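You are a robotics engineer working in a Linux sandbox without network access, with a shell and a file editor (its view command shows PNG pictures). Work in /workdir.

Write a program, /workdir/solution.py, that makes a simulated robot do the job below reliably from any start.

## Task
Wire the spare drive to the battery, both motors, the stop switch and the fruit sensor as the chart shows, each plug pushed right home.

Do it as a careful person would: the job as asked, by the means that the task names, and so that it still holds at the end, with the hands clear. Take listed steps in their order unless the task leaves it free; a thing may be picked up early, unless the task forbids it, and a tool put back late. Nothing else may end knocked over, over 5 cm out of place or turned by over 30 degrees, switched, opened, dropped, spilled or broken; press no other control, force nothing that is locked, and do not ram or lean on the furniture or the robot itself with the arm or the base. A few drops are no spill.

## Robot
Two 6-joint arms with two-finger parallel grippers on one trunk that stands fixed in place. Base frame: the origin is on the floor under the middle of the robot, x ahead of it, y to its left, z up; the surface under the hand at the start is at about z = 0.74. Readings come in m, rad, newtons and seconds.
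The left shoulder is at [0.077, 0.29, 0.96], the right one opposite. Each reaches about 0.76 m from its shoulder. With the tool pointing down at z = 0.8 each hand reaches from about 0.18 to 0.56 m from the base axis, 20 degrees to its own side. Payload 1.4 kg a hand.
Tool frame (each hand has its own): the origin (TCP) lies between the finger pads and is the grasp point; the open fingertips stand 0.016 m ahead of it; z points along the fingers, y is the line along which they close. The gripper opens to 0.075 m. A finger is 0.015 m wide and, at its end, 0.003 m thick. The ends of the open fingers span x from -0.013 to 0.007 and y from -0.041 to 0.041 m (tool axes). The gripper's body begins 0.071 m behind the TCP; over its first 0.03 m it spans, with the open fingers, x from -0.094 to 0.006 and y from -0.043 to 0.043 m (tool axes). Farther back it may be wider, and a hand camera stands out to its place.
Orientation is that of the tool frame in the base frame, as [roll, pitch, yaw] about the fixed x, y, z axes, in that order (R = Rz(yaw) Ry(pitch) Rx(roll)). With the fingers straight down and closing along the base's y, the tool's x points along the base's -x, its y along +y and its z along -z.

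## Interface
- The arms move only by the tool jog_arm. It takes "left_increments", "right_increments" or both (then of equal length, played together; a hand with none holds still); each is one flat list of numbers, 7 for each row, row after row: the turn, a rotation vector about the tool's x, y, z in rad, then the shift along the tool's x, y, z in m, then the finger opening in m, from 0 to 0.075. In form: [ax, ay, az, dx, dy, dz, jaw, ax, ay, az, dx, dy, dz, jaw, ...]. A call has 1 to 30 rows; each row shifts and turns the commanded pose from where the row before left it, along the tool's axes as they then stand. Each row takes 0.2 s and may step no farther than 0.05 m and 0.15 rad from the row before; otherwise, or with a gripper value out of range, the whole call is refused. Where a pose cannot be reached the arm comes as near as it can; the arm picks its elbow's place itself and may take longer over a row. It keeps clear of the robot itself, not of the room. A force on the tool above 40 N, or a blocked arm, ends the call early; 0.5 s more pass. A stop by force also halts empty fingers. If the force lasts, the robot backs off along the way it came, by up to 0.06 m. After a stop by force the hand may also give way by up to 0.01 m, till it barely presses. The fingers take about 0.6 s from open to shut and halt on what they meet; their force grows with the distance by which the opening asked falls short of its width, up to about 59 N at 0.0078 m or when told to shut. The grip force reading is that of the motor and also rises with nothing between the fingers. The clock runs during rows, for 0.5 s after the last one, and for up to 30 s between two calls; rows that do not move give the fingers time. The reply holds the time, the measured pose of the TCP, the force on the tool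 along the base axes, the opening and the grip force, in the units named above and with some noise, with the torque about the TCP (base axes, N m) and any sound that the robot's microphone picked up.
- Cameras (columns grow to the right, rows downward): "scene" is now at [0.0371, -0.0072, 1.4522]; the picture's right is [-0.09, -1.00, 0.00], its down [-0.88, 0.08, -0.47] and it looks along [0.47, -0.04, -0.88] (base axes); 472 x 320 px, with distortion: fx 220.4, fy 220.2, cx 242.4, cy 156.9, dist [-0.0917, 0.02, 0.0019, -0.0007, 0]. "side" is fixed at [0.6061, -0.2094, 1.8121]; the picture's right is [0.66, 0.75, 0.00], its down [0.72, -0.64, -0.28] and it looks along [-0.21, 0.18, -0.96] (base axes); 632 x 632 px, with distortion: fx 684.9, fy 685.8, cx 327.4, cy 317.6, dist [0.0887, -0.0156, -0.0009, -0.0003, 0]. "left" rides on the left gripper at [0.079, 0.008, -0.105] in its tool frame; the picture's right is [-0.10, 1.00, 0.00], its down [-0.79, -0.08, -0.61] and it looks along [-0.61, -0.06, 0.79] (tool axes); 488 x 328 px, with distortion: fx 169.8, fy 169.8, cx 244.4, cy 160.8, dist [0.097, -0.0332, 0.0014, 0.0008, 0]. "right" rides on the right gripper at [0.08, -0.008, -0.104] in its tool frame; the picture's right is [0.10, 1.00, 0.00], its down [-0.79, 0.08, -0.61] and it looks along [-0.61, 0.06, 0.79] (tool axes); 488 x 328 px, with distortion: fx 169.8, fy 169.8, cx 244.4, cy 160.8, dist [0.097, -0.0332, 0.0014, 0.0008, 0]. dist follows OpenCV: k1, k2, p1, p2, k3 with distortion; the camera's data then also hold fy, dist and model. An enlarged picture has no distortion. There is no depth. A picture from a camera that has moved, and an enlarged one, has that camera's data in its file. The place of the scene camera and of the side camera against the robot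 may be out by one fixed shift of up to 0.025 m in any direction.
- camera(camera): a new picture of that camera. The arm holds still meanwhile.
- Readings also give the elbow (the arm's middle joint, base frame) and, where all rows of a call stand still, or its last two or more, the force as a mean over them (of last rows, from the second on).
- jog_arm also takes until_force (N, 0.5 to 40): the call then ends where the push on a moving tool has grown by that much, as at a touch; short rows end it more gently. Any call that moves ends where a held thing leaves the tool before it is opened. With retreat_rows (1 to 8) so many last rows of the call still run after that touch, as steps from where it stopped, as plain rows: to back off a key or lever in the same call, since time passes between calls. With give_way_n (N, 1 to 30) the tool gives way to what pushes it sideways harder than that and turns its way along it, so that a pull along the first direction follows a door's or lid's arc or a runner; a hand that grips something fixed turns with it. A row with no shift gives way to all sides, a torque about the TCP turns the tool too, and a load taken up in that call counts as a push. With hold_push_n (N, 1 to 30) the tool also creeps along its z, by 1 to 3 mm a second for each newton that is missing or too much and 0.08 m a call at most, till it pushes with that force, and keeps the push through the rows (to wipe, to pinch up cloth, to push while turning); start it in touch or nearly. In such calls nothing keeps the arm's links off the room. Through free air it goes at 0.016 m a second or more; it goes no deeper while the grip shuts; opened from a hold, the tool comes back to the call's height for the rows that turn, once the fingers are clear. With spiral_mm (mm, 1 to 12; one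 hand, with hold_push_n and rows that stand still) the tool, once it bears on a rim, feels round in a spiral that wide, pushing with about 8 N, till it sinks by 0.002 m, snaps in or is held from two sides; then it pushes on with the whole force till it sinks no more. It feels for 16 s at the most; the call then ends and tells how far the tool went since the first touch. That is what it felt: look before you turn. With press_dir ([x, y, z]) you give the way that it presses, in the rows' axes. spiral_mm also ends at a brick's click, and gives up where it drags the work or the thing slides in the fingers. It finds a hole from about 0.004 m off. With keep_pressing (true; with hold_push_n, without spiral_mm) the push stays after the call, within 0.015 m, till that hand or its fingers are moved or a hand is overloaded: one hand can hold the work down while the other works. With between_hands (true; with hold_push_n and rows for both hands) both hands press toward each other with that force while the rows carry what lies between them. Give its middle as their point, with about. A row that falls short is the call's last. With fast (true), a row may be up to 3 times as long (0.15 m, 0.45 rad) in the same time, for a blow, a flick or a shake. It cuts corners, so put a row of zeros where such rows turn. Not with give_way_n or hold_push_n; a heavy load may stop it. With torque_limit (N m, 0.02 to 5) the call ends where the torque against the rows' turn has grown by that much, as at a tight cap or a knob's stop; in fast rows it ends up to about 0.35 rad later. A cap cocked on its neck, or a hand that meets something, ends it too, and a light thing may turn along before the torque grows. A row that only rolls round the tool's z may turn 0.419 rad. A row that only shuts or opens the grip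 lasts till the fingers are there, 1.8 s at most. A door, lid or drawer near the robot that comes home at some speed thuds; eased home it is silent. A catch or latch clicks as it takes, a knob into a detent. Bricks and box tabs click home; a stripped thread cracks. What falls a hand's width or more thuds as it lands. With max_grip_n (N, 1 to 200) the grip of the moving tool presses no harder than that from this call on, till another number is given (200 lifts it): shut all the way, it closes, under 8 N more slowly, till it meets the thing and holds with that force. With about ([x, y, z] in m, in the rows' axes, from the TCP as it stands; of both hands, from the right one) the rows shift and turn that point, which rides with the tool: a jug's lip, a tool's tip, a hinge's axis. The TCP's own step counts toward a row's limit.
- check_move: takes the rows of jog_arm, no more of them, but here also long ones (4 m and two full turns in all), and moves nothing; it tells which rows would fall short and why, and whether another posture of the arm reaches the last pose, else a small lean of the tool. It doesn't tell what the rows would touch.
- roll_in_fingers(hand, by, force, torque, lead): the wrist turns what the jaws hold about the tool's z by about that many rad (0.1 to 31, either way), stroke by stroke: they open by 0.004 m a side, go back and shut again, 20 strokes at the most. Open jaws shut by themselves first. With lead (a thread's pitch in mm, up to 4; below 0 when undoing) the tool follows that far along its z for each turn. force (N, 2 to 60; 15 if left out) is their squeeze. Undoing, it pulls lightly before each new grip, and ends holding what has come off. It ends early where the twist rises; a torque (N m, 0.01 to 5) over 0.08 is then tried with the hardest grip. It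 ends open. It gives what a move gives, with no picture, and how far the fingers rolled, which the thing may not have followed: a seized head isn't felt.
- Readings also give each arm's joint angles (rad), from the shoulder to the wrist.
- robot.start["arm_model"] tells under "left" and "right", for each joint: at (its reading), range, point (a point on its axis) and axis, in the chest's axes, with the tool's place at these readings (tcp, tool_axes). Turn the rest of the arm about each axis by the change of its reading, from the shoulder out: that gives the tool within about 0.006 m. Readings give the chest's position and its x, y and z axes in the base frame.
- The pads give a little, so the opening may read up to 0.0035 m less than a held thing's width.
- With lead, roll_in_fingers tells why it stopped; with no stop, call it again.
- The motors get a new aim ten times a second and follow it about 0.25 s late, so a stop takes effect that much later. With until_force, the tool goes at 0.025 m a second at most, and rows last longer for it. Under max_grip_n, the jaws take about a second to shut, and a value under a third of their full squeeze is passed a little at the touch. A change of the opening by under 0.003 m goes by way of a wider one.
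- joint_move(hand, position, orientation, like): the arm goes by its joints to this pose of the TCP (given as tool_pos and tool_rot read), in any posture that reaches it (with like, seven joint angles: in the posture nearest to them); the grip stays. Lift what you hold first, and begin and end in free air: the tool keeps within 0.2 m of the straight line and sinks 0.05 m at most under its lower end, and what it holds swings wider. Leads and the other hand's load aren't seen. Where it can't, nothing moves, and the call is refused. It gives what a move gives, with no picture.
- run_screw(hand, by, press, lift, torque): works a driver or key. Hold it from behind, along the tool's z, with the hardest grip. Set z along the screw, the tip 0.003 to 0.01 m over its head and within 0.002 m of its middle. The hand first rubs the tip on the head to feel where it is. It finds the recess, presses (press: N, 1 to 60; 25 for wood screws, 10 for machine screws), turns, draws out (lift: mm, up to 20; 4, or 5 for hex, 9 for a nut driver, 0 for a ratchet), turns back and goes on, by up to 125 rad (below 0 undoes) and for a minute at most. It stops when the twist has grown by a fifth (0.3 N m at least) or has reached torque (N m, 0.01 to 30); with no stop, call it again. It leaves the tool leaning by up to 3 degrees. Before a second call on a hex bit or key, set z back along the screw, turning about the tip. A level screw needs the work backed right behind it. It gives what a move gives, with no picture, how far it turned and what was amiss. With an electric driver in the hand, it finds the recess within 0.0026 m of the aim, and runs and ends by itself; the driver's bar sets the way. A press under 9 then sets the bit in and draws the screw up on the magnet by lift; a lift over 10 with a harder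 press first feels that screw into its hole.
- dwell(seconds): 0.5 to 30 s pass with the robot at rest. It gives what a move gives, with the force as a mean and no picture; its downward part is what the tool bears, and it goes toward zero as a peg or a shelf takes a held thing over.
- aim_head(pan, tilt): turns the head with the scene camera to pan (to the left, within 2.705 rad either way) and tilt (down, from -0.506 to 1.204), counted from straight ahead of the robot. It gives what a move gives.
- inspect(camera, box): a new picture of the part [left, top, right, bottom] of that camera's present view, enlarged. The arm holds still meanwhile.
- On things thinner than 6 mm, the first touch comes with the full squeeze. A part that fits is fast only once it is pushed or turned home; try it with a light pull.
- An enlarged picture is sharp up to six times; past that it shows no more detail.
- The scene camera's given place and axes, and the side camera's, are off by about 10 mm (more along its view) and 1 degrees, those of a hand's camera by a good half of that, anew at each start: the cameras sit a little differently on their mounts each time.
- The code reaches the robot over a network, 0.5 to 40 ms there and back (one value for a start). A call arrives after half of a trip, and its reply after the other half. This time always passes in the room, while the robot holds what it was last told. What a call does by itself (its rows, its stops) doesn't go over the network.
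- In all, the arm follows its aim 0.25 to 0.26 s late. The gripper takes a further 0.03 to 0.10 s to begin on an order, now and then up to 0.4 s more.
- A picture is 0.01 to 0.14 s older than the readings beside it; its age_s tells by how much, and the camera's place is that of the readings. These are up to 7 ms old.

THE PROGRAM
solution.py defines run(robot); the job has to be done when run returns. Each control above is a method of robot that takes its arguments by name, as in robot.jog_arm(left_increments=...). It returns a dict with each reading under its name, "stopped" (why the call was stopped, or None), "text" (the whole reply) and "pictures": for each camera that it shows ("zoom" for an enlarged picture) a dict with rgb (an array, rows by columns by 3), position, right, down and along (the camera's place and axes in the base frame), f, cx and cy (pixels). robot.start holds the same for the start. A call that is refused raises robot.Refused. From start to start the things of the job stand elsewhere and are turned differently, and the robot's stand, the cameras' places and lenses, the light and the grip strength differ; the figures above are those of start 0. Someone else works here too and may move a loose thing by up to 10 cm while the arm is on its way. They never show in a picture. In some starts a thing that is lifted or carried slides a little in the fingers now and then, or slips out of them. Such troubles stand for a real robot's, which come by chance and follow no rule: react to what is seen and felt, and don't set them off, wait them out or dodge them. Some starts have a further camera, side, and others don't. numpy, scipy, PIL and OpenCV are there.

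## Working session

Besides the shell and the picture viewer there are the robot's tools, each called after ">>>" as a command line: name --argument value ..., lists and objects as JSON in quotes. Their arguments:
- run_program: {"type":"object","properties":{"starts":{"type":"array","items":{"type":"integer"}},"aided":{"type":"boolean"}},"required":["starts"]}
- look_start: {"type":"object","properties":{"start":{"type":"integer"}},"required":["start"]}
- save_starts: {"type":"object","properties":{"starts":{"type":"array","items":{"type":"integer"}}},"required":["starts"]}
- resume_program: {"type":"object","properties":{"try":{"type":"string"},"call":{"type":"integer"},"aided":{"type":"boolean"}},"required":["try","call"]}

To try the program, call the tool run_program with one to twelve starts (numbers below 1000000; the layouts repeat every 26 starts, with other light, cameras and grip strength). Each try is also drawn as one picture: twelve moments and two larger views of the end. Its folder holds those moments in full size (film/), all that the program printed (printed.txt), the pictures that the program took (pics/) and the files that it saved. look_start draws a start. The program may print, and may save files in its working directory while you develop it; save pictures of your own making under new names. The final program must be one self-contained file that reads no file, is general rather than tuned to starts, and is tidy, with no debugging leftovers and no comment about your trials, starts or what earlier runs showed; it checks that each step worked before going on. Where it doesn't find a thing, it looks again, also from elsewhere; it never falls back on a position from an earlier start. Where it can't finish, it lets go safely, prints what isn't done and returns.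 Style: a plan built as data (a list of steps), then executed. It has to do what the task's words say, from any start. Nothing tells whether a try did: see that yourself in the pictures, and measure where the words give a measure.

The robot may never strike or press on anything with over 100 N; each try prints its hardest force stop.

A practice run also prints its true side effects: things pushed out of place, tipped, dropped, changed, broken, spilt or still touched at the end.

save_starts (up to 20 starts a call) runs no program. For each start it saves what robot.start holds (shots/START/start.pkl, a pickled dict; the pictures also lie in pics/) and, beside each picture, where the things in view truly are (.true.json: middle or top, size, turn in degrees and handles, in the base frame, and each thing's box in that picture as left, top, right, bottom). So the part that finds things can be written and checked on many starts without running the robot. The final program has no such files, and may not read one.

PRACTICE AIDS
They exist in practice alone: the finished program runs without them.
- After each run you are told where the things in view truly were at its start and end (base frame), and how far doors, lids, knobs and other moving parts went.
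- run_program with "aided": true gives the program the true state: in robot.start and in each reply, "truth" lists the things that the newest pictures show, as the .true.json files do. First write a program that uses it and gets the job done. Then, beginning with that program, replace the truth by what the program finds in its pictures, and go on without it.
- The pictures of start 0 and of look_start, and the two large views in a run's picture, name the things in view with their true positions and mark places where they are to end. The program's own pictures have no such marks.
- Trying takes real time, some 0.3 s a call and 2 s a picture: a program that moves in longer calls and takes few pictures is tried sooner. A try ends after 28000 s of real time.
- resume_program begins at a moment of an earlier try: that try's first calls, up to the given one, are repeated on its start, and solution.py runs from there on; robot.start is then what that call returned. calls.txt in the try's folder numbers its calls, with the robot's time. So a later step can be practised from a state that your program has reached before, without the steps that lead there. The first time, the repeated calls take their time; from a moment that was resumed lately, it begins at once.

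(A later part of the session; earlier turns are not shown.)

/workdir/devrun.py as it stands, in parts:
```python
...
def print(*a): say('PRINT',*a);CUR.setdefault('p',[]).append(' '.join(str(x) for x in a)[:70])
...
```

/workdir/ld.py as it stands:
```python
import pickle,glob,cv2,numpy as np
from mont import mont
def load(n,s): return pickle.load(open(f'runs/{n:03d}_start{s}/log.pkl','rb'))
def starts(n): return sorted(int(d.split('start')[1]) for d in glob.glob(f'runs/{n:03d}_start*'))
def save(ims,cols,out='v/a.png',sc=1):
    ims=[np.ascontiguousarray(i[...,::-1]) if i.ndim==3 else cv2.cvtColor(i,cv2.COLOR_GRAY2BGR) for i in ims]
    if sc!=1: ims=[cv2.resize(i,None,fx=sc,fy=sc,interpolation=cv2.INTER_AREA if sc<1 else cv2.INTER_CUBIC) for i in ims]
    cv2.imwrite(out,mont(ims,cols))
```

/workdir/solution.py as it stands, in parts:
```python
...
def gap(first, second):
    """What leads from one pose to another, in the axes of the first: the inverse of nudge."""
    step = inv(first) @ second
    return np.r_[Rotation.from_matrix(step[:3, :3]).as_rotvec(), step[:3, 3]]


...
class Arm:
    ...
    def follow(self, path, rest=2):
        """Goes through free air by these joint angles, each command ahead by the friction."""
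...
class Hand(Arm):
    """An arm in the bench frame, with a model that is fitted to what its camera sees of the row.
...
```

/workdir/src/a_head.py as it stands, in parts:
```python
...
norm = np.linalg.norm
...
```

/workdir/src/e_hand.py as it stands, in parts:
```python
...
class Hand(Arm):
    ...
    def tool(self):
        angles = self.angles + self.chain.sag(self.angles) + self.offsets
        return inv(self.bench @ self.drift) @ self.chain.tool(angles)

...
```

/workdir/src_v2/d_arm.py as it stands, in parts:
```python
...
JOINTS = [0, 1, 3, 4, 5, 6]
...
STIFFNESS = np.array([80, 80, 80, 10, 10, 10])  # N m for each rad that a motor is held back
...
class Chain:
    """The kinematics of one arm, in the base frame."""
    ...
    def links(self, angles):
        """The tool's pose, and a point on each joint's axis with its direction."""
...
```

```bash
cd /workdir && cat > t30.py <<'E'
import sys
from dev import *
run,s=int(sys.argv[1]),sys.argv[2]
L=pickle.load(open('runs/%03d_start%s/log.pkl'%(run,s),'rb'))
P=[e for e in L if e['k']=='plays'][0]['plays']
st=[e for e in L if e['k']=='start'][0]['start']
ch={x:Chain(st,x) for x in('left','right')}
for n in map(int,sys.argv[3:]):
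  print('--',n)
  for p in P:
    if n-int(1)<=p[0]<=n:
        _,call,side,mot,lead,cmds,k=p[:7];c=ch[side]
        if len(p)<8: continue
        end=np.array(p[-1][0])[JOINTS]
        last=cmds[-1] if len(cmds) else mot+lead
        print(p[0],call,side,len(cmds),'from',mot.round(2),'lead',lead.round(3),'\n    cmd',last.round(2),'err',(last-end).round(3),'F',p[-1][1],'w',p[-1][3],'tool',c.tool(end)[:3,3].round(3),p[-1][4],k)
E
python t30.py 22 5 47 105 251; python t30.py 22 3 226; sed -n 36,50p runs/022_start5/log.txt | cut -c1-160;  sed -n 244,254p runs/022_start5/log.txt | cut -c1-160
```

```text
-- 47
47 173 left 49 from [0.67 0.97 1.34 0.77 2.28 1.8 ] lead [-0.003  0.024 -0.017  0.013 -0.018  0.012] 
    cmd [-0.45 -0.28  1.59  0.25  1.53 -0.04] err [ 0.048  0.06  -0.129  0.04   0.043 -0.019] F [-1.6, -0.9, -3.5] w 0.0149 tool [0.416 0.481 1.266]  {}
-- 105
104 293 left 1 from [ 0.26  0.58  2.02 -0.14  1.73  0.18] lead [-0.009  0.014 -0.022 -0.044 -0.011  0.001] 
    cmd [ 0.24  0.59  1.93 -0.35  1.74  0.17] err [-0.017 -0.02  -0.01  -0.296  0.015  0.001] F [-22.2, 2.7, 4.5] w 0.015 tool [0.518 0.2   0.791]  {'pace': 3, 'hold_push_n': 14, 'press_dir': [-0.7652502378692637, -0.006949276414204307, 0.6436954101113002], 'keep_pressing': True}
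105 294 left 1 from [ 0.25  0.61  1.94 -0.05  1.73  0.17] lead [-0.012 -0.019 -0.087 -0.406  0.015  0.007] 
    cmd [ 0.25  0.61  1.94 -0.05  1.73  0.17] err [-0.     0.002 -0.003 -0.02   0.004  0.003] F [2.9, -1.4, 1.1] w 0.015 tool [0.513 0.2   0.789]  {'pace': 2}
105 295 left 0 from [ 0.26  0.61  1.94 -0.04  1.72  0.17] lead [0. 0. 0. 0. 0. 0.] 
    cmd [ 0.26  0.61  1.94 -0.04  1.72  0.17] err [ 0.001  0.001 -0.004 -0.109 -0.001  0.   ] F [-0.7, -0.5, 1.2] w 0.0281 tool [0.488 0.207 0.778]  {}
105 296 left 2 from [0.25 0.61 1.94 0.08 1.72 0.17] lead [ 0.002 -0.    -0.002 -0.112  0.     0.001] 
    cmd [0.26 0.52 1.9  0.19 1.73 0.18] err [ 0.009 -0.054 -0.013 -0.107  0.001  0.011] F [-1.0, 0.2, -2.7] w 0.0281 tool [0.456 0.216 0.787]  {}
-- 251
250 559 right 1 from [ 0.75  0.45  2.25 -0.3   1.67  0.26] lead [ 0.006  0.022 -0.016 -0.01   0.016  0.007] 
    cmd [ 0.76  0.52  2.23 -0.34  1.68  0.24] err [ 0.003  0.018 -0.013 -0.025  0.008 -0.019] F [-1.0, -2.2, 1.6] w 0.0275 tool [ 0.371 -0.014  0.779]  {}
251 561 right 1 from [ 0.75  0.5   2.24 -0.32  1.67  0.26] lead [ 0.005  0.019 -0.013 -0.019  0.011 -0.013] 
    cmd [ 0.76  0.57  2.26 -0.4   1.69  0.25] err [ 0.003  0.017  0.007 -0.008  0.013 -0.004] F [0.5, 0.0, 1.5] w 0.0275 tool [ 0.371 -0.015  0.763]  {}
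251 562 right 1 from [ 0.76  0.56  2.25 -0.39  1.67  0.25] lead [ 0.004  0.018  0.012 -0.012  0.013 -0.007] 
    cmd [ 0.76  0.54  2.23 -0.37  1.69  0.27] err [ 0.003 -0.018 -0.012  0.015  0.01   0.008] F [-0.2, -0.3, -0.6] w 0.0275 tool [ 0.374 -0.013  0.766]  {}
251 563 right 1 from [ 0.76  0.55  2.25 -0.38  1.68  0.26] lead [ 0.003 -0.018 -0.013  0.014  0.01   0.009] 
    cmd [ 0.76  0.57  2.26 -0.4   1.66  0.25] err [ 0.001  0.017  0.007 -0.01  -0.012 -0.011] F [0.8, 0.4, 1.8] w 0.0275 tool [ 0.37  -0.014  0.763]  {}
251 564 right 1 from [ 0.76  0.56  2.25 -0.39  1.67  0.26] lead [ 0.001  0.018  0.012 -0.013 -0.011 -0.011] 
    cmd [ 0.76  0.58  2.27 -0.41  1.7   0.25] err [-0.001  0.017  0.008 -0.008  0.007 -0.012] F [1.3, -0.3, 1.4] w 0.0275 tool [ 0.373 -0.014  0.763]  {}
251 565 right 1 from [ 0.76  0.56  2.26 -0.4   1.69  0.26] lead [-0.001  0.017  0.006 -0.012  0.011 -0.011] 
    cmd [ 0.76  0.58  2.27 -0.43  1.7   0.25] err [-0.001  0.017  0.008 -0.022  0.007 -0.011] F [0.4, -0.3, 1.4] w 0.0275 tool [ 0.373 -0.016  0.763]  {}
251 566 right 0 from [ 0.76  0.56  2.26 -0.4   1.69  0.26] lead [-0.001  0.017  0.007 -0.021  0.011 -0.011] 
    cmd [ 0.76  0.58  2.27 -0.43  1.7   0.25] err [ 0.001  0.019  0.008 -0.011  0.008 -0.005] F [-0.3, 0.6, 1.3] w 0.0149 tool [ 0.376 -0.015  0.765]  {}
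-- 226
226 508 right 28 from [-0.86  0.42  2.55 -0.63  1.63  0.06] lead [-0.006  0.011 -0.008  0.059 -0.004 -0.009] 
    cmd [-0.86 -0.13  1.48  0.16  1.58 -0.02] err [-0.03  -0.168 -1.252  0.664 -0.072 -0.104] F [1.5, -2.2, -1.7] w 0.0151 tool [ 0.276 -0.55   0.83 ]  {}
35    pin [4.7 2.3 1.3] -> [ 4.1 -0.2  0.6] F [-8.3 -0.7  2.9] 1
36    push [11  0  0] 14
37    TEXT heard: snap
38     weak find 24 red 0.48 0.99 True
39     weak find 25 red 0.66 1.00 True
40 survey t=187 cpu=15 [0.3, -0.7]  8 
41 MOVE call 159 insert left blue [ -8 -11  94 -49  66   8] cov [] grasp 2.7 -> X port [ -90 -130  -20] [-125 -398 -130  460]
42    plug [ -0.5  -1.1  93.1 -48.2  67.2   8. ] tool z 79.0
43    plug [ -0.8  -1.   92.9 -48.2  67.2   8.9] tool z 50.8
44    plug [  0.1   0.2  92.8 -48.1  67.4   9.3] tool z 37.7
45    width 0.015
46    gripped 0.015 [-47.5  58.4  24.5]
47 PRINT Trying again: the left arm is held back.
48     weak find 31 red 0.49 1.00 True
49     weak find 32 blue -0.00 1.00 False
243     weak find 177 yellow 0.56 1.00 True
244     weak find 178 red 0.66 1.00 True
245     weak find 179 white 0.57 1.00 True
246 survey t=770 cpu=35 [0.4, 0.5, -0.1, 0.7, 0.7, 0.4, -0.5, -0.5]  2 
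247 MOVE call 555 insert right green [  -8   -9   32 -149  -19    8] cov [] grasp 0.0 -> SENSOR port [  90 -120 -140] [-125  -18 -130 -520]
248    plug [  -1.3   -0.9   30.8 -147.5  -16.9    7.9] tool z 88.6
249    plug [   0.5    0.    31.3 -148.1  -17.     9.2] tool z 53.2
250    plug [  -1.    -0.3   30.9 -148.2  -17.5    9.8] tool z 37.5
251    TEXT stopped in row 1 (right hand): the force on the tool passed its limit at 40 N (the readings are from after the stop); the commanded pose is now the 
252 PRINT Trying again: stopped in row 1 (right hand): the force on the tool passed its limit at 40 N (the readings are from after the stop); the commanded pose
253     weak find 185 red 0.49 0.99 True
```

```bash
cd /workdir && ls runs/022_start3/ | head; sed -n 505,512p runs/022_start3/calls.txt | cut -c1-400; sed -n 218,228p runs/022_start3/log.txt | cut -c1-170; cat > t31.py <<'E'
import sys
from dev import *
run,s=int(sys.argv[1]),sys.argv[2]
L=pickle.load(open('runs/%03d_start%s/log.pkl'%(run,s),'rb'))
P=[e for e in L if e['k']=='plays'][0]['plays']
st=[e for e in L if e['k']=='start'][0]['start']
ch={x:Chain(st,x) for x in('left','right')}
for p in P:
    if p[1]==int(sys.argv[3]):
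        c=ch[p[2]];print(c.low,c.high)
        for q in p[5]: print(q.round(2),c.tool(q)[:3,3].round(3))
        for r in p[7:]: print(r)
E
python t31.py 22 3 508
```

```text
calls.txt
film
film.png
log.pkl
log.txt
pics
printed.txt
solution.py
505 665.2 s jog_arm
506 666.4 s jog_arm
507 667.5 s jog_arm
508 668.8 s jog_arm
509 670.1 s jog_arm
510 672.4 s jog_arm
511 673.6 s jog_arm
512 674.3 s jog_arm
217     weak find 152 red 0.50 0.91 True
218     weak find 153 white 0.41 1.00 True
219 survey t=650 cpu=33 [-0.4, 0.1, 0.4, -0.6, -0.2, 0.3, 0.6, -0.5]  2 
220 MOVE call 493 insert right green [ -10    2  -55 -188 -472    7] cov [14] grasp 0.0 -> SENSOR port [  90 -110 -140] [-125 -344 -130 -520]
221    plug [  -0.8   -0.7  -55.  -187.8 -475.9    7.4] tool z 79.1
222    plug [  -0.9    0.   -54.9 -187.1 -472.9    9.5] tool z 49.8
223    plug [  -1.     0.1  -54.8 -187.7 -472.9    9.8] tool z 38.9
224    width 0.0151
225    gripped 0.0151 [-183.1 -474.7   29.1]
226 PRINT Trying again: the right arm is held back.
227     weak find 159 red 0.63 1.00 True
[-2.5831 -1.5359  0.0349 -1.5359  0.0349 -2.0595] [3.0194 2.0595 3.0543 1.5359 3.1067 2.0595]
[-0.84  0.33  2.69 -0.71  1.65  0.08] [ 0.281 -0.559  0.778]
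[-0.84  0.22  2.66 -0.56  1.65  0.08] [ 0.284 -0.563  0.8  ]
[-0.83  0.09  2.71 -0.45  1.66  0.08] [ 0.269 -0.544  0.812]
[-0.82 -0.05  2.73 -0.33  1.67  0.09] [ 0.261 -0.534  0.831]
[-0.8  -0.18  2.7  -0.24  1.63  0.09] [ 0.278 -0.533  0.868]
[-0.78 -0.3   2.68 -0.15  1.63  0.09] [ 0.284 -0.527  0.896]
[-0.75 -0.4   2.64 -0.07  1.62  0.09] [ 0.289 -0.521  0.925]
[-0.73 -0.48  2.6   0.01  1.62  0.07] [ 0.294 -0.516  0.953]
[-0.71 -0.55  2.55  0.07  1.61  0.06] [ 0.299 -0.51   0.981]
[-0.69 -0.6   2.5   0.13  1.61  0.06] [ 0.305 -0.505  1.009]
[-0.66 -0.63  2.44  0.17  1.61  0.06] [ 0.31  -0.499  1.037]
[-0.64 -0.65  2.38  0.21  1.6   0.05] [ 0.315 -0.493  1.064]
[-0.62 -0.67  2.32  0.24  1.6   0.05] [ 0.32  -0.488  1.092]
[-0.59 -0.67  2.25  0.26  1.6   0.04] [ 0.325 -0.482  1.119]
[-0.57 -0.63  2.18  0.28  1.59  0.04] [ 0.336 -0.481  1.135]
[-0.55 -0.62  2.11  0.29  1.59  0.03] [ 0.343 -0.476  1.162]
[-0.53 -0.6   2.03  0.3   1.59  0.02] [ 0.349 -0.471  1.189]
[-0.51 -0.58  1.95  0.31  1.58  0.01] [ 0.355 -0.466  1.216]
[-0.49 -0.55  1.87  0.31  1.57 -0.  ] [ 0.361 -0.461  1.243]
[-0.47 -0.52  1.79  0.32  1.56 -0.01] [ 0.367 -0.457  1.271]
[-0.46 -0.48  1.7   0.32  1.55 -0.02] [ 0.373 -0.452  1.298]
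[-0.55 -0.45  1.69  0.27  1.53 -0.02] [ 0.37  -0.484  1.305]
[-0.62 -0.41  1.67  0.25  1.52 -0.02] [ 0.368 -0.51   1.305]
[-0.68 -0.36  1.64  0.23  1.51 -0.02] [ 0.366 -0.537  1.305]
[-0.73 -0.31  1.61  0.21  1.54 -0.02] [ 0.362 -0.567  1.304]
[-0.78 -0.25  1.58  0.19  1.55 -0.02] [ 0.36  -0.593  1.304]
[-0.82 -0.19  1.53  0.17  1.56 -0.02] [ 0.357 -0.619  1.304]
[-0.86 -0.13  1.48  0.16  1.58 -0.02] [ 0.355 -0.645  1.304]
([-0.827, 0.037, 0.0, 2.731, -0.525, 1.651, 0.08], [1.1, -1.8, -0.8], [-0.04, -0.06, 0.07], 0.0151, 'time_s: 670.1\nleft_tool_pos: [0.1455, 0.5539, 1.0096]\nleft_tool_rot: [3.117, -0.054, -2.773]\nleft_ft_force: [-0.4, -0.2, -0.5]\nleft_moment: [0.02, -0.03, 0.0]\nleft_grip_width: 0.0746\nleft_grip_force: ')
([-0.827, 0.037, 0.0, 2.735, -0.506, 1.653, 0.08], [1.5, -2.2, -1.7], [-0.03, -0.05, 0.07], 0.0151, '')
```

```bash
cd /workdir && cat > x1.py <<'E'

def run(robot):
    import builtins
    h=Hand(robot,'right')
    def chk(q):
        rows=[gap(h.chain.tool(h.motors+h.lead),h.chain.tool(np.array(q)))]
        r=robot.check_move(right_increments=[float(v) for row in rows for v in (*row,0.02)])
        return r['text']
    h.jaw=0.015
    h.follow([np.array([-0.5,0.2,2.0,0.5,1.6,0.08]),np.array([-0.8,0.2,2.3,-0.2,1.6,0.08]),np.array([-0.84,0.2,2.5,-0.5,1.65,0.08])])
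    for q in [[-0.84,0.22,2.66,-0.56,1.65,0.08],[-0.83,0.09,2.71,-0.45,1.66,0.08],[-0.82,-0.05,2.73,-0.33,1.67,0.09],[-0.8,-0.18,2.7,-0.24,1.63,0.09],[-0.78,-0.3,2.68,-0.15,1.63,0.09],[-0.75,-0.4,2.64,-0.07,1.62,0.09],[-0.73,-0.48,2.6,0.01,1.62,0.07],[-0.69,-0.6,2.5,0.13,1.61,0.06],[-0.83,0.09,2.85,-0.45,1.66,0.08]]:
        builtins.print(q,chk(q)[:400])
    try: h.follow([np.array(q) for q in [[-0.84,0.22,2.66,-0.56,1.65,0.08],[-0.83,0.09,2.71,-0.45,1.66,0.08],[-0.82,-0.05,2.73,-0.33,1.67,0.09],[-0.8,-0.18,2.7,-0.24,1.63,0.09],[-0.78,-0.3,2.68,-0.15,1.63,0.09],[-0.75,-0.4,2.64,-0.07,1.62,0.09],[-0.73,-0.48,2.6,0.01,1.62,0.07],[-0.69,-0.6,2.5,0.13,1.61,0.06]]])
    except Setback as e: builtins.print(e)
    builtins.print(h.reply['text'][-700:])
E
cat src/[a-h]_*.py x1.py > solution.py
```

```text
(no output)
```

>>> run_program --starts '[3]'

```text
start 3: the program ran to its end; ended at 5 s after 11 calls; force stops 0; side effects: none; picture: runs/023_start3/film.png
truly, at the start (base frame, m): red lead middle [0.402, 0.097, 0.743]; red plug middle [0.459, 0.323, 0.748], turned 145.0 degrees; red plug middle [0.339, -0.127, 0.748], turned 97.0 degrees; blue lead middle [0.451, -0.298, 0.743]; blue plug middle [0.452, -0.066, 0.748], turned 43.0 degrees; blue plug middle [0.451, -0.531, 0.748], turned 124.0 degrees; yellow lead middle [0.316, -0.228, 0.743]; yellow plug middle [0.326, 0.005, 0.748], turned 106.0 degrees; yellow plug middle [0.307, -0.46, 0.748], turned 142.0 degrees; white lead middle [0.415, -0.232, 0.743]; white plug middle [0.424, 0.001, 0.748], turned 94.0 degrees; white plug middle [0.407, -0.465, 0.748], turned 87.0 degrees; green lead middle [0.401, 0.033, 0.744]; green plug middle [0.393, 0.266, 0.748], turned 41.0 degrees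; green plug middle [0.402, -0.2, 0.748], turned 120.0 degrees; wiring chart middle [0.697, -0.206, 0.873], turned -94.0 degrees
truly, at the end (base frame, m): red lead middle [0.402, 0.097, 0.743]; red plug middle [0.459, 0.323, 0.748], turned 145.0 degrees; red plug middle [0.339, -0.127, 0.748], turned 97.0 degrees; blue lead middle [0.451, -0.298, 0.743]; blue plug middle [0.452, -0.066, 0.748], turned 43.0 degrees; blue plug middle [0.451, -0.531, 0.748], turned 124.0 degrees; yellow lead middle [0.316, -0.228, 0.743]; yellow plug middle [0.326, 0.005, 0.748], turned 106.0 degrees; yellow plug middle [0.307, -0.46, 0.748], turned 142.0 degrees; white lead middle [0.415, -0.232, 0.743]; white plug middle [0.424, 0.001, 0.748], turned 94.0 degrees; white plug middle [0.407, -0.465, 0.748], turned 87.0 degrees; green lead middle [0.401, 0.033, 0.744]; green plug middle [0.393, 0.266, 0.748], turned 41.0 degrees; green plug middle [0.402, -0.2, 0.748], turned 120.0 degrees
[-0.84, 0.22, 2.66, -0.56, 1.65, 0.08] every row is in reach
[-0.83, 0.09, 2.71, -0.45, 1.66, 0.08] right hand would fall short: row 1 (row 1: the arm would meet the robot's body; short by 0.003 m and 0.0 rad; no clear posture reaches the last pose from here; it does with the tool turned by [-0.105, 0.14, -0.192] rad about the base axes)
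[-0.82, -0.05, 2.73, -0.33, 1.67, 0.09] right hand would fall short: row 1 (row 1: the arm would meet the robot's body; short by 0.015 m and 0.017 rad; no clear posture reaches the last pose from here; it does with the tool turned by [-0.105, 0.14, -0.192] rad about the base axes)
[-0.8, -0.18, 2.7, -0.24, 1.63, 0.09] every row is in reach
[-0.78, -0.3, 2.68, -0.15, 1.63, 0.09] every row is in reach
[-0.75, -0.4, 2.64, -0.07, 1.62, 0.09] every row is in reach
[-0.73, -0.48, 2.6, 0.01, 1.62, 0.07] every row is in reach
[-0.69, -0.6, 2.5, 0.13, 1.61, 0.06] every row is in reach
[-0.83, 0.09, 2.85, -0.45, 1.66, 0.08] right hand would fall short: row 1 (row 1: the arm would meet the robot's body; short by 0.068 m and 0.122 rad; no clear posture reaches the last pose from here; it does with the tool turned by [-0.244, 0.332, -0.314] rad about the base axes)
the right arm is held back
2, 1.503, 1.581, 0.777]
left_elbow: [0.1361, 0.224, 1.2088]
right_tool_pos: [0.2726, -0.5546, 0.8067]
right_tool_rot: [-3.135, 0.808, 2.196]
right_ft_force: [1.4, -2.5, -1.0]
right_moment: [-0.01, -0.03, 0.0]
right_grip_width: 0.0146
right_grip_force: 0.1
right_joint angles: [-0.845, 0.15, 0.0, 2.691, -0.506, 1.651, 0.07]
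right_elbow: [0.1, -0.345, 1.2209]
right hand out of reach, approached as far as the arm can: row 3 (row 3: the arm would meet the robot's body; short by 0.011 m and 0.017 rad)
right joints allow a turn about the tool's z of: [2.094, -2.269]
chest position: [-0.0, 0.0001, 0.9601]
chest axes: [[1.0, 0.0, 0.0], [0.0, 1.0, 0.0], [0.0, 0.0, 1.0]]
head pan, tilt: [-0.113, 1.038]
```

```bash
cd /workdir && cat > x1.py <<'E'

def run(robot):
    import builtins
    h=Hand(robot,'right')
    def chk(q):
        rows=[gap(h.chain.tool(h.motors+h.lead),h.chain.tool(np.array(q)))]
        r=robot.check_move(right_increments=[float(v) for row in rows for v in (*row,0.02)])
        return 'every row' in r['text']
    h.jaw=0.015
    h.follow([np.array([-0.5,0.2,2.0,0.5,1.6,0.08]),np.array([-0.8,0.1,2.3,-0.2,1.6,0.08])])
    out=[]
    for sh in (0.1,-0.3):
      for yaw,roll in ((1.6,0.08),(1.0,0.7),(2.2,-0.7),(2.2,1.5)):
        line=[]
        for pitch in (-1.0,-0.7,-0.4,-0.1,0.3,0.7):
            lo,hi=2.2,3.0
            for _ in range(5):
                m=(lo+hi)/2
                if chk([-0.8,sh,m,pitch,yaw,roll]): lo=m
                else: hi=m
            line.append(round(lo,2))
        builtins.print(sh,yaw,roll,line)
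E
cat src/[a-h]_*.py x1.py > solution.py
```

```text
(no output)
```

>>> run_program --starts '[3]'

```text
start 3: the program ran to its end; ended at 4 s after 241 calls; force stops 0; side effects: none; picture: runs/024_start3/film.png
truly, at the start (base frame, m): red lead middle [0.402, 0.097, 0.743]; red plug middle [0.459, 0.323, 0.748], turned 145.0 degrees; red plug middle [0.339, -0.127, 0.748], turned 97.0 degrees; blue lead middle [0.451, -0.298, 0.743]; blue plug middle [0.452, -0.066, 0.748], turned 43.0 degrees; blue plug middle [0.451, -0.531, 0.748], turned 124.0 degrees; yellow lead middle [0.316, -0.228, 0.743]; yellow plug middle [0.326, 0.005, 0.748], turned 106.0 degrees; yellow plug middle [0.307, -0.46, 0.748], turned 142.0 degrees; white lead middle [0.415, -0.232, 0.743]; white plug middle [0.424, 0.001, 0.748], turned 94.0 degrees; white plug middle [0.407, -0.465, 0.748], turned 87.0 degrees; green lead middle [0.401, 0.033, 0.744]; green plug middle [0.393, 0.266, 0.748], turned 41.0 degrees; green plug middle [0.402, -0.2, 0.748], turned 120.0 degrees; wiring chart middle [0.697, -0.206, 0.873], turned -94.0 degrees
truly, at the end (base frame, m): red lead middle [0.402, 0.097, 0.743]; red plug middle [0.459, 0.323, 0.748], turned 145.0 degrees; red plug middle [0.339, -0.127, 0.748], turned 97.0 degrees; blue lead middle [0.451, -0.298, 0.743]; blue plug middle [0.452, -0.066, 0.748], turned 43.0 degrees; blue plug middle [0.451, -0.531, 0.748], turned 124.0 degrees; yellow lead middle [0.316, -0.228, 0.743]; yellow plug middle [0.326, 0.005, 0.748], turned 106.0 degrees; yellow plug middle [0.307, -0.46, 0.748], turned 142.0 degrees; white lead middle [0.415, -0.232, 0.743]; white plug middle [0.424, 0.001, 0.748], turned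 94.0 degrees; white plug middle [0.407, -0.465, 0.748], turned 87.0 degrees; green lead middle [0.401, 0.033, 0.744]; green plug middle [0.393, 0.266, 0.748], turned 41.0 degrees; green plug middle [0.402, -0.2, 0.748], turned 120.0 degrees
0.1 1.6 0.08 [2.95, 2.82, 2.68, 2.55, 2.62, 2.43]
0.1 1.0 0.7 [2.98, 2.98, 2.98, 2.92, 2.75, 2.65]
0.1 2.2 -0.7 [2.98, 2.98, 2.95, 2.85, 2.7, 2.58]
0.1 2.2 1.5 [2.98, 2.98, 2.95, 2.82, 2.65, 2.5]
-0.3 1.6 0.08 [2.98, 2.95, 2.82, 2.8, 2.73, 2.48]
-0.3 1.0 0.7 [2.98, 2.98, 2.98, 2.98, 2.92, 2.8]
-0.3 2.2 -0.7 [2.98, 2.98, 2.98, 2.98, 2.88, 2.75]
-0.3 2.2 1.5 [2.98, 2.98, 2.98, 2.95, 2.8, 2.68]
```

```bash
cd /workdir && cat > t32.py <<'E'
import sys
from dev import *
rows=[];short=[]
for f in sorted(glob.glob('runs/022_start*/log.pkl')):
    L=pickle.load(open(f,'rb'))
    P=[e for e in L if e['k']=='plays'][0]['plays']
    st=[e for e in L if e['k']=='start'][0]['start']
    ch={x:Chain(st,x) for x in('left','right')}
    for p in P:
        sh=any(r[4] for r in p[7:])
        if sh: print(f[9:16],p[0],p[1],p[2],'SHORT',np.array(p[7][0])[JOINTS].round(2),p[6])
        elif len(p[5]):
            q=p[5][np.argmax(p[5][:,2]+0.4*p[5][:,3])]
            if q[2]+0.4*q[3]>2.4: rows.append(q)
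rows=np.array(rows);print(len(rows));print(rows[np.argsort(-rows[:,2]-0.4*rows[:,3])][:25].round(2))
E
python t32.py
```

```text
start1/ 315 700 left SHORT [-1.02  0.09  1.46  1.52  1.62 -0.66] {}
start3/ 226 508 right SHORT [-0.83  0.04  2.73 -0.52  1.65  0.08] {}
start3/ 227 511 right SHORT [-0.83  0.04  2.74 -0.51  1.65  0.08] {}
start4/ 24 122 left SHORT [-0.39  0.24  1.47  1.51  1.65  0.02] {}
start4/ 179 411 left SHORT [-0.9   0.1   1.58  1.52  1.6  -0.52] {}
start4/ 430 806 right SHORT [-1.01  0.08  1.5   1.52  1.64 -0.58] {}
531
[[-0.2  -0.39  2.51  0.85  0.76 -1.66]
 [ 0.17 -0.55  2.6   0.45  2.25  1.04]
 [ 0.17 -0.53  2.59  0.45  2.26  1.05]
 [ 0.16 -0.64  2.6   0.42  2.22  0.92]
 [ 0.29 -0.49  2.56  0.52  2.31  1.17]
 [-0.48 -0.89  2.62  0.33  1.62  0.3 ]
 [ 0.08 -0.23  2.58  0.42  2.29  1.18]
 [-0.15 -0.78  2.63  0.3   1.92  0.55]
 [-0.24 -0.77  2.65  0.24  1.6   0.23]
 [-0.05 -0.74  2.62  0.31  2.01  0.6 ]
 [ 0.12 -0.57  2.48  0.64  1.76  1.06]
 [ 0.03  0.19  2.58  0.38  2.28  1.62]
 [ 0.36  0.11  2.58  0.38  0.84 -1.44]
 [ 0.19  0.05  2.47  0.65  2.28  1.71]
 [-0.12 -0.43  2.58  0.37  2.21  0.93]
 [ 0.14  0.13  2.39  0.85  2.4   1.92]
 [ 0.35  0.04  2.53  0.49  0.87 -1.47]
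 [-0.22 -0.74  2.62  0.26  1.89  0.48]
 [ 0.55 -0.75  2.61  0.26  1.64 -0.17]
 [ 0.17 -0.05  2.45  0.66  2.32  1.53]
 [ 0.03  0.26  2.58  0.31  2.27  1.64]
 [ 0.37  0.2   2.62  0.22  0.87 -1.47]
 [-0.14 -0.31  2.57  0.32  2.23  0.94]
 [ 0.03 -0.33  2.51  0.46  2.31  1.1 ]
 [ 0.35  0.24  2.62  0.19  0.87 -1.47]]
```

```bash
cd /workdir && python t31.py 22 4 122 | cut -c1-150 | head -30; sed -n 20,27p runs/022_start4/log.txt | cut -c1-170;  python t31.py 22 5 173 | cut -c1-150 | awk 'NR%3==1'
```

```text
[-2.5831 -1.5359  0.0349 -1.5359  0.0349 -2.0595] [3.0194 2.0595 3.0543 1.5359 3.1067 2.0595]
[0.65 0.82 1.33 0.61 1.93 0.56] [0.483 0.021 0.82 ]
[0.67 0.76 1.35 0.66 1.93 0.57] [0.47  0.022 0.843]
[0.69 0.69 1.37 0.71 1.94 0.59] [0.458 0.022 0.865]
[0.7  0.63 1.38 0.77 1.95 0.6 ] [0.446 0.022 0.888]
[0.64 0.55 1.47 0.77 1.88 0.58] [0.438 0.052 0.893]
[0.6  0.48 1.56 0.78 1.85 0.57] [0.428 0.078 0.898]
[0.54 0.41 1.63 0.8  1.81 0.55] [0.418 0.104 0.904]
[0.49 0.35 1.69 0.82 1.78 0.53] [0.408 0.13  0.909]
[0.42 0.29 1.74 0.85 1.74 0.5 ] [0.398 0.156 0.915]
[0.35 0.24 1.78 0.89 1.7  0.46] [0.388 0.181 0.921]
[0.28 0.2  1.8  0.93 1.67 0.42] [0.379 0.207 0.926]
[0.2  0.17 1.82 0.97 1.64 0.37] [0.369 0.232 0.932]
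[0.11 0.14 1.83 1.02 1.61 0.32] [0.36  0.258 0.938]
[0.03 0.12 1.79 1.07 1.58 0.26] [0.358 0.283 0.951]
[-0.07  0.12  1.78  1.12  1.56  0.2 ] [0.349 0.308 0.957]
[-0.16  0.17  1.75  1.18  1.54  0.13] [0.34  0.334 0.952]
[-0.25  0.18  1.71  1.24  1.53  0.06] [0.331 0.36  0.958]
[-0.34  0.21  1.66  1.3   1.53 -0.  ] [0.322 0.386 0.964]
[-0.43  0.25  1.59  1.36  1.56 -0.06] [0.312 0.417 0.97 ]
[-0.5   0.17  1.66  1.37  1.56 -0.14] [0.284 0.429 0.978]
[-0.58  0.13  1.69  1.38  1.56 -0.22] [0.264 0.444 0.982]
[-0.67  0.1   1.71  1.39  1.56 -0.3 ] [0.243 0.459 0.985]
[-0.76  0.08  1.72  1.4   1.56 -0.39] [0.223 0.474 0.989]
[-0.85  0.06  1.69  1.41  1.56 -0.48] [0.207 0.494 0.998]
[-0.94  0.06  1.68  1.43  1.56 -0.57] [0.186 0.509 1.002]
[-1.03  0.1   1.66  1.44  1.56 -0.66] [0.167 0.526 0.996]
[-1.12  0.12  1.63  1.46  1.56 -0.75] [0.146 0.542 1.   ]
([-0.389, 0.237, 0.0, 1.468, 1.508, 1.649, 0.023], [-3.0, -0.2, -1.3], [-0.03, -0.08, 0.05], 0.075, 'time_s: 148.7\nleft_tool_pos: [0.3072, 0.4143, 1.
19    pin [4.1 0.9 0.7] -> [3.7 1.2 0.5] F [-11.1   5.3   1.9] 5
20    push [ 7.  -3.3 -1.3] 
21    pin [5.3 0.7 0.4] -> [4.9 1.2 0.4] F [-11.6   5.4   3. ] 5
22    push [11  0  0] 14
23    TEXT heard: snap
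24     weak find 14 red 0.46 0.79 True
25 survey t=152 cpu=15 [0.8]  9 
26 MOVE call 128 insert left red [  -1    5   85 -167  489    8] cov [] grasp 0.0 -> battery [  75 -120  320] None
[-2.5831 -1.5359  0.0349 -1.5359  0.0349 -2.0595] [3.0194 2.0595 3.0543 1.5359 3.1067 2.0595]
[0.73 1.01 1.07 1.23 2.22 1.89] [0.45  0.042 0.803]
[0.8  0.89 1.04 1.3  2.31 1.78] [0.441 0.02  0.868]
[0.87 0.7  1.2  1.09 2.41 1.54] [ 0.438 -0.002  0.926]
[0.92 0.51 1.34 0.81 2.46 1.23] [ 0.435 -0.024  0.985]
[0.96 0.36 1.45 0.51 2.41 0.87] [ 0.431 -0.05   1.042]
[0.97 0.26 1.5  0.27 2.3  0.55] [ 0.428 -0.072  1.102]
[0.95 0.21 1.43 0.14 2.12 0.3 ] [ 0.431 -0.089  1.174]
[0.92 0.25 1.3  0.16 1.88 0.13] [ 0.431 -0.115  1.206]
[ 0.89  0.33  1.04  0.24  1.62 -0.01] [ 0.428 -0.137  1.264]
[ 0.83  0.14  1.2   0.2   1.64 -0.04] [ 0.424 -0.076  1.298]
[ 0.74 -0.08  1.43  0.22  1.74 -0.04] [0.422 0.011 1.29 ]
[ 0.61 -0.25  1.57  0.26  1.8  -0.04] [0.421 0.098 1.289]
[ 0.41 -0.37  1.65  0.3   1.77 -0.04] [0.419 0.18  1.288]
[ 0.16 -0.44  1.68  0.33  1.7  -0.04] [0.419 0.267 1.288]
[-0.13 -0.39  1.65  0.3   1.61 -0.04] [0.431 0.355 1.294]
[-0.38 -0.32  1.62  0.26  1.54 -0.04] [0.43  0.445 1.294]
([-0.501, -0.342, 0.0, 1.721, 0.209, 1.491, -0.024], [-1.6, -1.6, -2.6], [0.0, 0.08, 0.02], 0.0149, '')
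```

```bash
cd /workdir && cat > t33.py <<'E'
import sys
from dev import *
for f in sorted(glob.glob('runs/%03d_start*/log.pkl'%int(sys.argv[1])))[:int(sys.argv[2])]:
    L=pickle.load(open(f,'rb'))
    P=[e for e in L if e['k']=='plays'][0]['plays']
    st=[e for e in L if e['k']=='start'][0]['start']
    ch={x:Chain(st,x) for x in('left','right')}
    def tw(p):
        r=p[-1];q=np.array(r[0])[JOINTS];tool,piv,ax=ch[p[2]].links(q)
        return ((np.cross(ax,tool[:3,3]-piv)@r[1]+ax@r[2])/STIFFNESS*1e3).round().astype(int),q
    for i,p in enumerate(P):
        if 'hold_push_n' in p[6] and len(p)>7:
            j=i+1
            while P[j][6]=={'pace':2}: j+=1
            if len(P[j][5]): continue
            s=[str(tw(P[k])[0][1:5]) for k in range(i,j)]
            print(f[9:15],*s,'F %.1f'%norm(P[j-1][-1][1]),'open',((tw(P[j])[1]-tw(P[j-1])[1])*1e3).round().astype(int)[1:5],'next',((P[j+1][5][-1]-tw(P[j+1])[1])*1e3).round().astype(int)[1:5])
E
python t33.py 22 5
```

```text
start0 [ 22  79 359 -78] [ -29  -26 -103  -18] [ 6  1 -8 -2] F 1.6 open [ 0 -2 17 -8] next [-18  10 -18   9]
start0 [ 11  85 360  10] [ -8 -10 -46 -21] F 1.6 open [ 0  0 54  7] next [-36 -10 -57  -6]
start0 [ 18  69 331 -90] [-23 -23 -93 -29] [ 2  0 -7  9] F 0.6 open [  0   0   0 -21] next [-16   1  -1  22]
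start0 [ 13  81 344 -44] [ -1 -10 -51  -9] F 2.7 open [ 0  0 53  0] next [-37  -5 -48   5]
start0 [ 17  62 312 -73] [-15 -15 -65 -18] F 2.9 open [ 0  0 33 -4] next [-59   7 -28  30]
start0 [ 16  81 340 -42] [ -6  -7 -30  -8] F 1.1 open [ 0  0 52  0] next [-34 -10 -40   2]
start0 [ 18  70 330 -77] [-18 -19 -82 -41] [ 1  6 26 21] F 1.9 open [  0   0  14 -14] next [-22   3  -8  17]
start0 [ 18  89 370  -8] [-2  0 -8  6] F 0.7 open [ 0  0 58 -2] next [-36   6 -68   1]
start0 [ 11  69 314 -53] [  1   1  -4 -18] F 1.3 open [ 2 -2 35  0] next [-40  -7 -49  -5]
start0 [  6  74 321  38] [ 7  7 19  0] F 1.6 open [ 0  0 23  2] next [-32  -5 -23  -4]
start1 [  4  70 318 -99] [-4  0  2 -7] F 1.5 open [ 0 -2 25 -1] next [-49  -2 -10  14]
start1 [ 14  86 363 -27] [ -7  -8 -38 -22] F 1.8 open [ 0  0 67  0] next [-36  -3 -72  -2]
start1 [ 13  53 308 -96] [  2   0  -9 -17] F 1.2 open [ 0 -2 34  0] next [-62  21 -49   9]
start1 [ 17  70 319 -73] [-9 -1 -1 -9] F 3.2 open [ 2  0 43 -1] next [-46   5 -56  18]
start1 [ 17  75 340 -57] [-10 -11 -50  -5] F 1.6 open [ 0  0 51 -4] next [-50   2 -80  10]
start1 [ 13  84 356  -5] [ -9  -3 -13  -6] F 2.3 open [ 0  0 42  2] next [-47   6 -44  -2]
start1 [ 14  75 333 -42] [-10  -5 -21 -11] F 2.6 open [ 0  0 52  0] next [-35  -4 -65   2]
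start1 [ -4  88 254  33] [-8 11 20  1] [-6  3  0 -9] F 3.1 open [ 0  0 18  0] next [-20  -1 -22   3]
start1 [ 32  89 386  51] [  6  -3 -29  16] F 3.1 open [ 0  0 82  0] next [-42  -8 -76  -1]
start1 [ 16  81 354 -65] [-17 -15 -62  -7] F 3.0 open [ 0  0 66  2] next [-34 -12 -60  12]
start2 [  17   62  310 -104] [-16 -18 -82 -17] F 3.0 open [ 0  0 38 -2] next [-36  -4 -82  12]
start2 [ 15  81 337 -30] [-10  -1  -6   3] F 3.0 open [ 0  0 44  0] next [-36  -5 -41   2]
start2 [  20   61  324 -117] [ -24  -27 -122  -22] [ 2  4 17 27] F 1.3 open [  0   0  -2 -18] next [ -9 -18  27  22]
start2 [ 18  70 306 -85] [ -1  -1 -11 -18] F 1.3 open [ 0  0 53  0] next [-38  -8 -59   1]
start2 [  15   69  313 -100] [-6 -2 -9  8] F 1.2 open [  0   0  61 -11] next [-44  -3 -59  26]
start2 [ 15  83 352 -14] [ -7  -3 -15   4] F 1.7 open [ 0  0 59  0] next [-35 -11 -46   2]
start2 [ 10  74 330 -66] [ -2  -4 -24   0] F 0.8 open [ 0  0 59  0] next [-41   0 -60  13]
start2 [  0  71 315  31] [-5  3 10 18] F 3.2 open [ 0  0 26  0] next [-31   6 -33   0]
start2 [ 16  83 357 -45] [  2  -4 -24 -16] F 2.0 open [ 0  0 77  0] next [-45   4 -85  -1]
start2 [ 21  75 342  57] [-11  -8 -34  17] F 2.5 open [ 3  0 42  4] next [-51  -3 -47 -28]
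start3 [ 24  71 364 -91] [ -26  -31 -136  -27] [ 8  5 10 11] F 1.5 open [  0   0   0 -16] next [-10  -8   8  14]
start3 [ 16  85 369 -15] [-14 -15 -65 -36] F 3.3 open [ 0  0 54  0] next [-45   0 -88  -3]
start3 [ 17  58 336 -95] [ -33  -41 -189  -32] [18 19 79  2] F 3.4 open [  0   2 -33  -4] next [-12 -30  50  21]
start3 [ 13  67 315 -71] [-6 -1 -4 -8] F 2.1 open [ 0  0 40 -6] next [-45   5 -52  22]
start3 [ 19  73 325 -75] [-10  -9 -43 -24] F 2.6 open [ 0  0 35  0] next [-47   3 -64   5]
start3 [ 13  89 371  34] [ -4 -13 -62 -15] F 3.0 open [ 0  0 63  5] next [-23  -8 -69  -6]
start3 [  8  71 320 -48] [ -1  -1 -10 -21] F 1.4 open [ 0  0 45  0] next [-28 -14 -42  13]
start3 [ 12  81 341  32] [-15 -10 -43  19] F 3.3 open [ 1  0 61 -1] next [-47  -5 -47 -13]
start4 [ 15  61 366 -54] [ -7 -12 -65 -25] F 2.7 open [ 0  0 42 -4] next [-67  25 -58  25]
start4 [ 11  82 389 -11] [  6  -7 -47 -11] [ -2  -4 -18  -4] F 0.9 open [ 2  0 51  0] next [-48  -5 -50   1]
start4 [ 25  65 422 -58] [ -36  -38 -184  -39] [ -3  -9 -64 -12] F 3.0 open [0 0 0 0] next [-14 -16  -1   8]
start4 [ 21  76 383 -53] [-14 -19 -90   0] F 3.1 open [ 0  2 75 -9] next [-71   6 -87  18]
start4 [ 11  71 349 -73] [-19 -15 -61   0] F 2.6 open [ 0  0 56 -5] next [-48   0 -78  28]
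start4 [ 11  77 352   3] [  1  -1 -13   3] F 0.5 open [ 0  0 50  0] next [-42   8 -49  -2]
start4 [ 20  76 360 -67] [ -1  -2 -15   8] F 0.3 open [ 0  0 65  0] next [-47   0 -72  10]
start4 [ 11  79 371  30] [ -7  -5 -27  -9] F 0.8 open [ 0  0 80  0] next [-44   0 -78 -13]
start4 [ 16  79 369 -44] [  7   5   9 -13] F 1.7 open [ 0  0 68  0] next [-47  -5 -67  14]
start4 [ 14  75 384  33] [  5  -7 -53  41] [  2  -1 -16   6] F 1.1 open [ 0  0 62  0] next [-60  -1 -60 -17]
start4 [ 16  62 345 -81] [-11 -14 -72 -25] F 2.9 open [ 0  0 44 -8] next [-66  22 -62  38]
start4 [ 21  71 362 -81] [ -28  -28 -115  -10] [ -3   1   8 -18] F 2.3 open [ 0 -1  0 -2] next [-12  -6  14   2]
```

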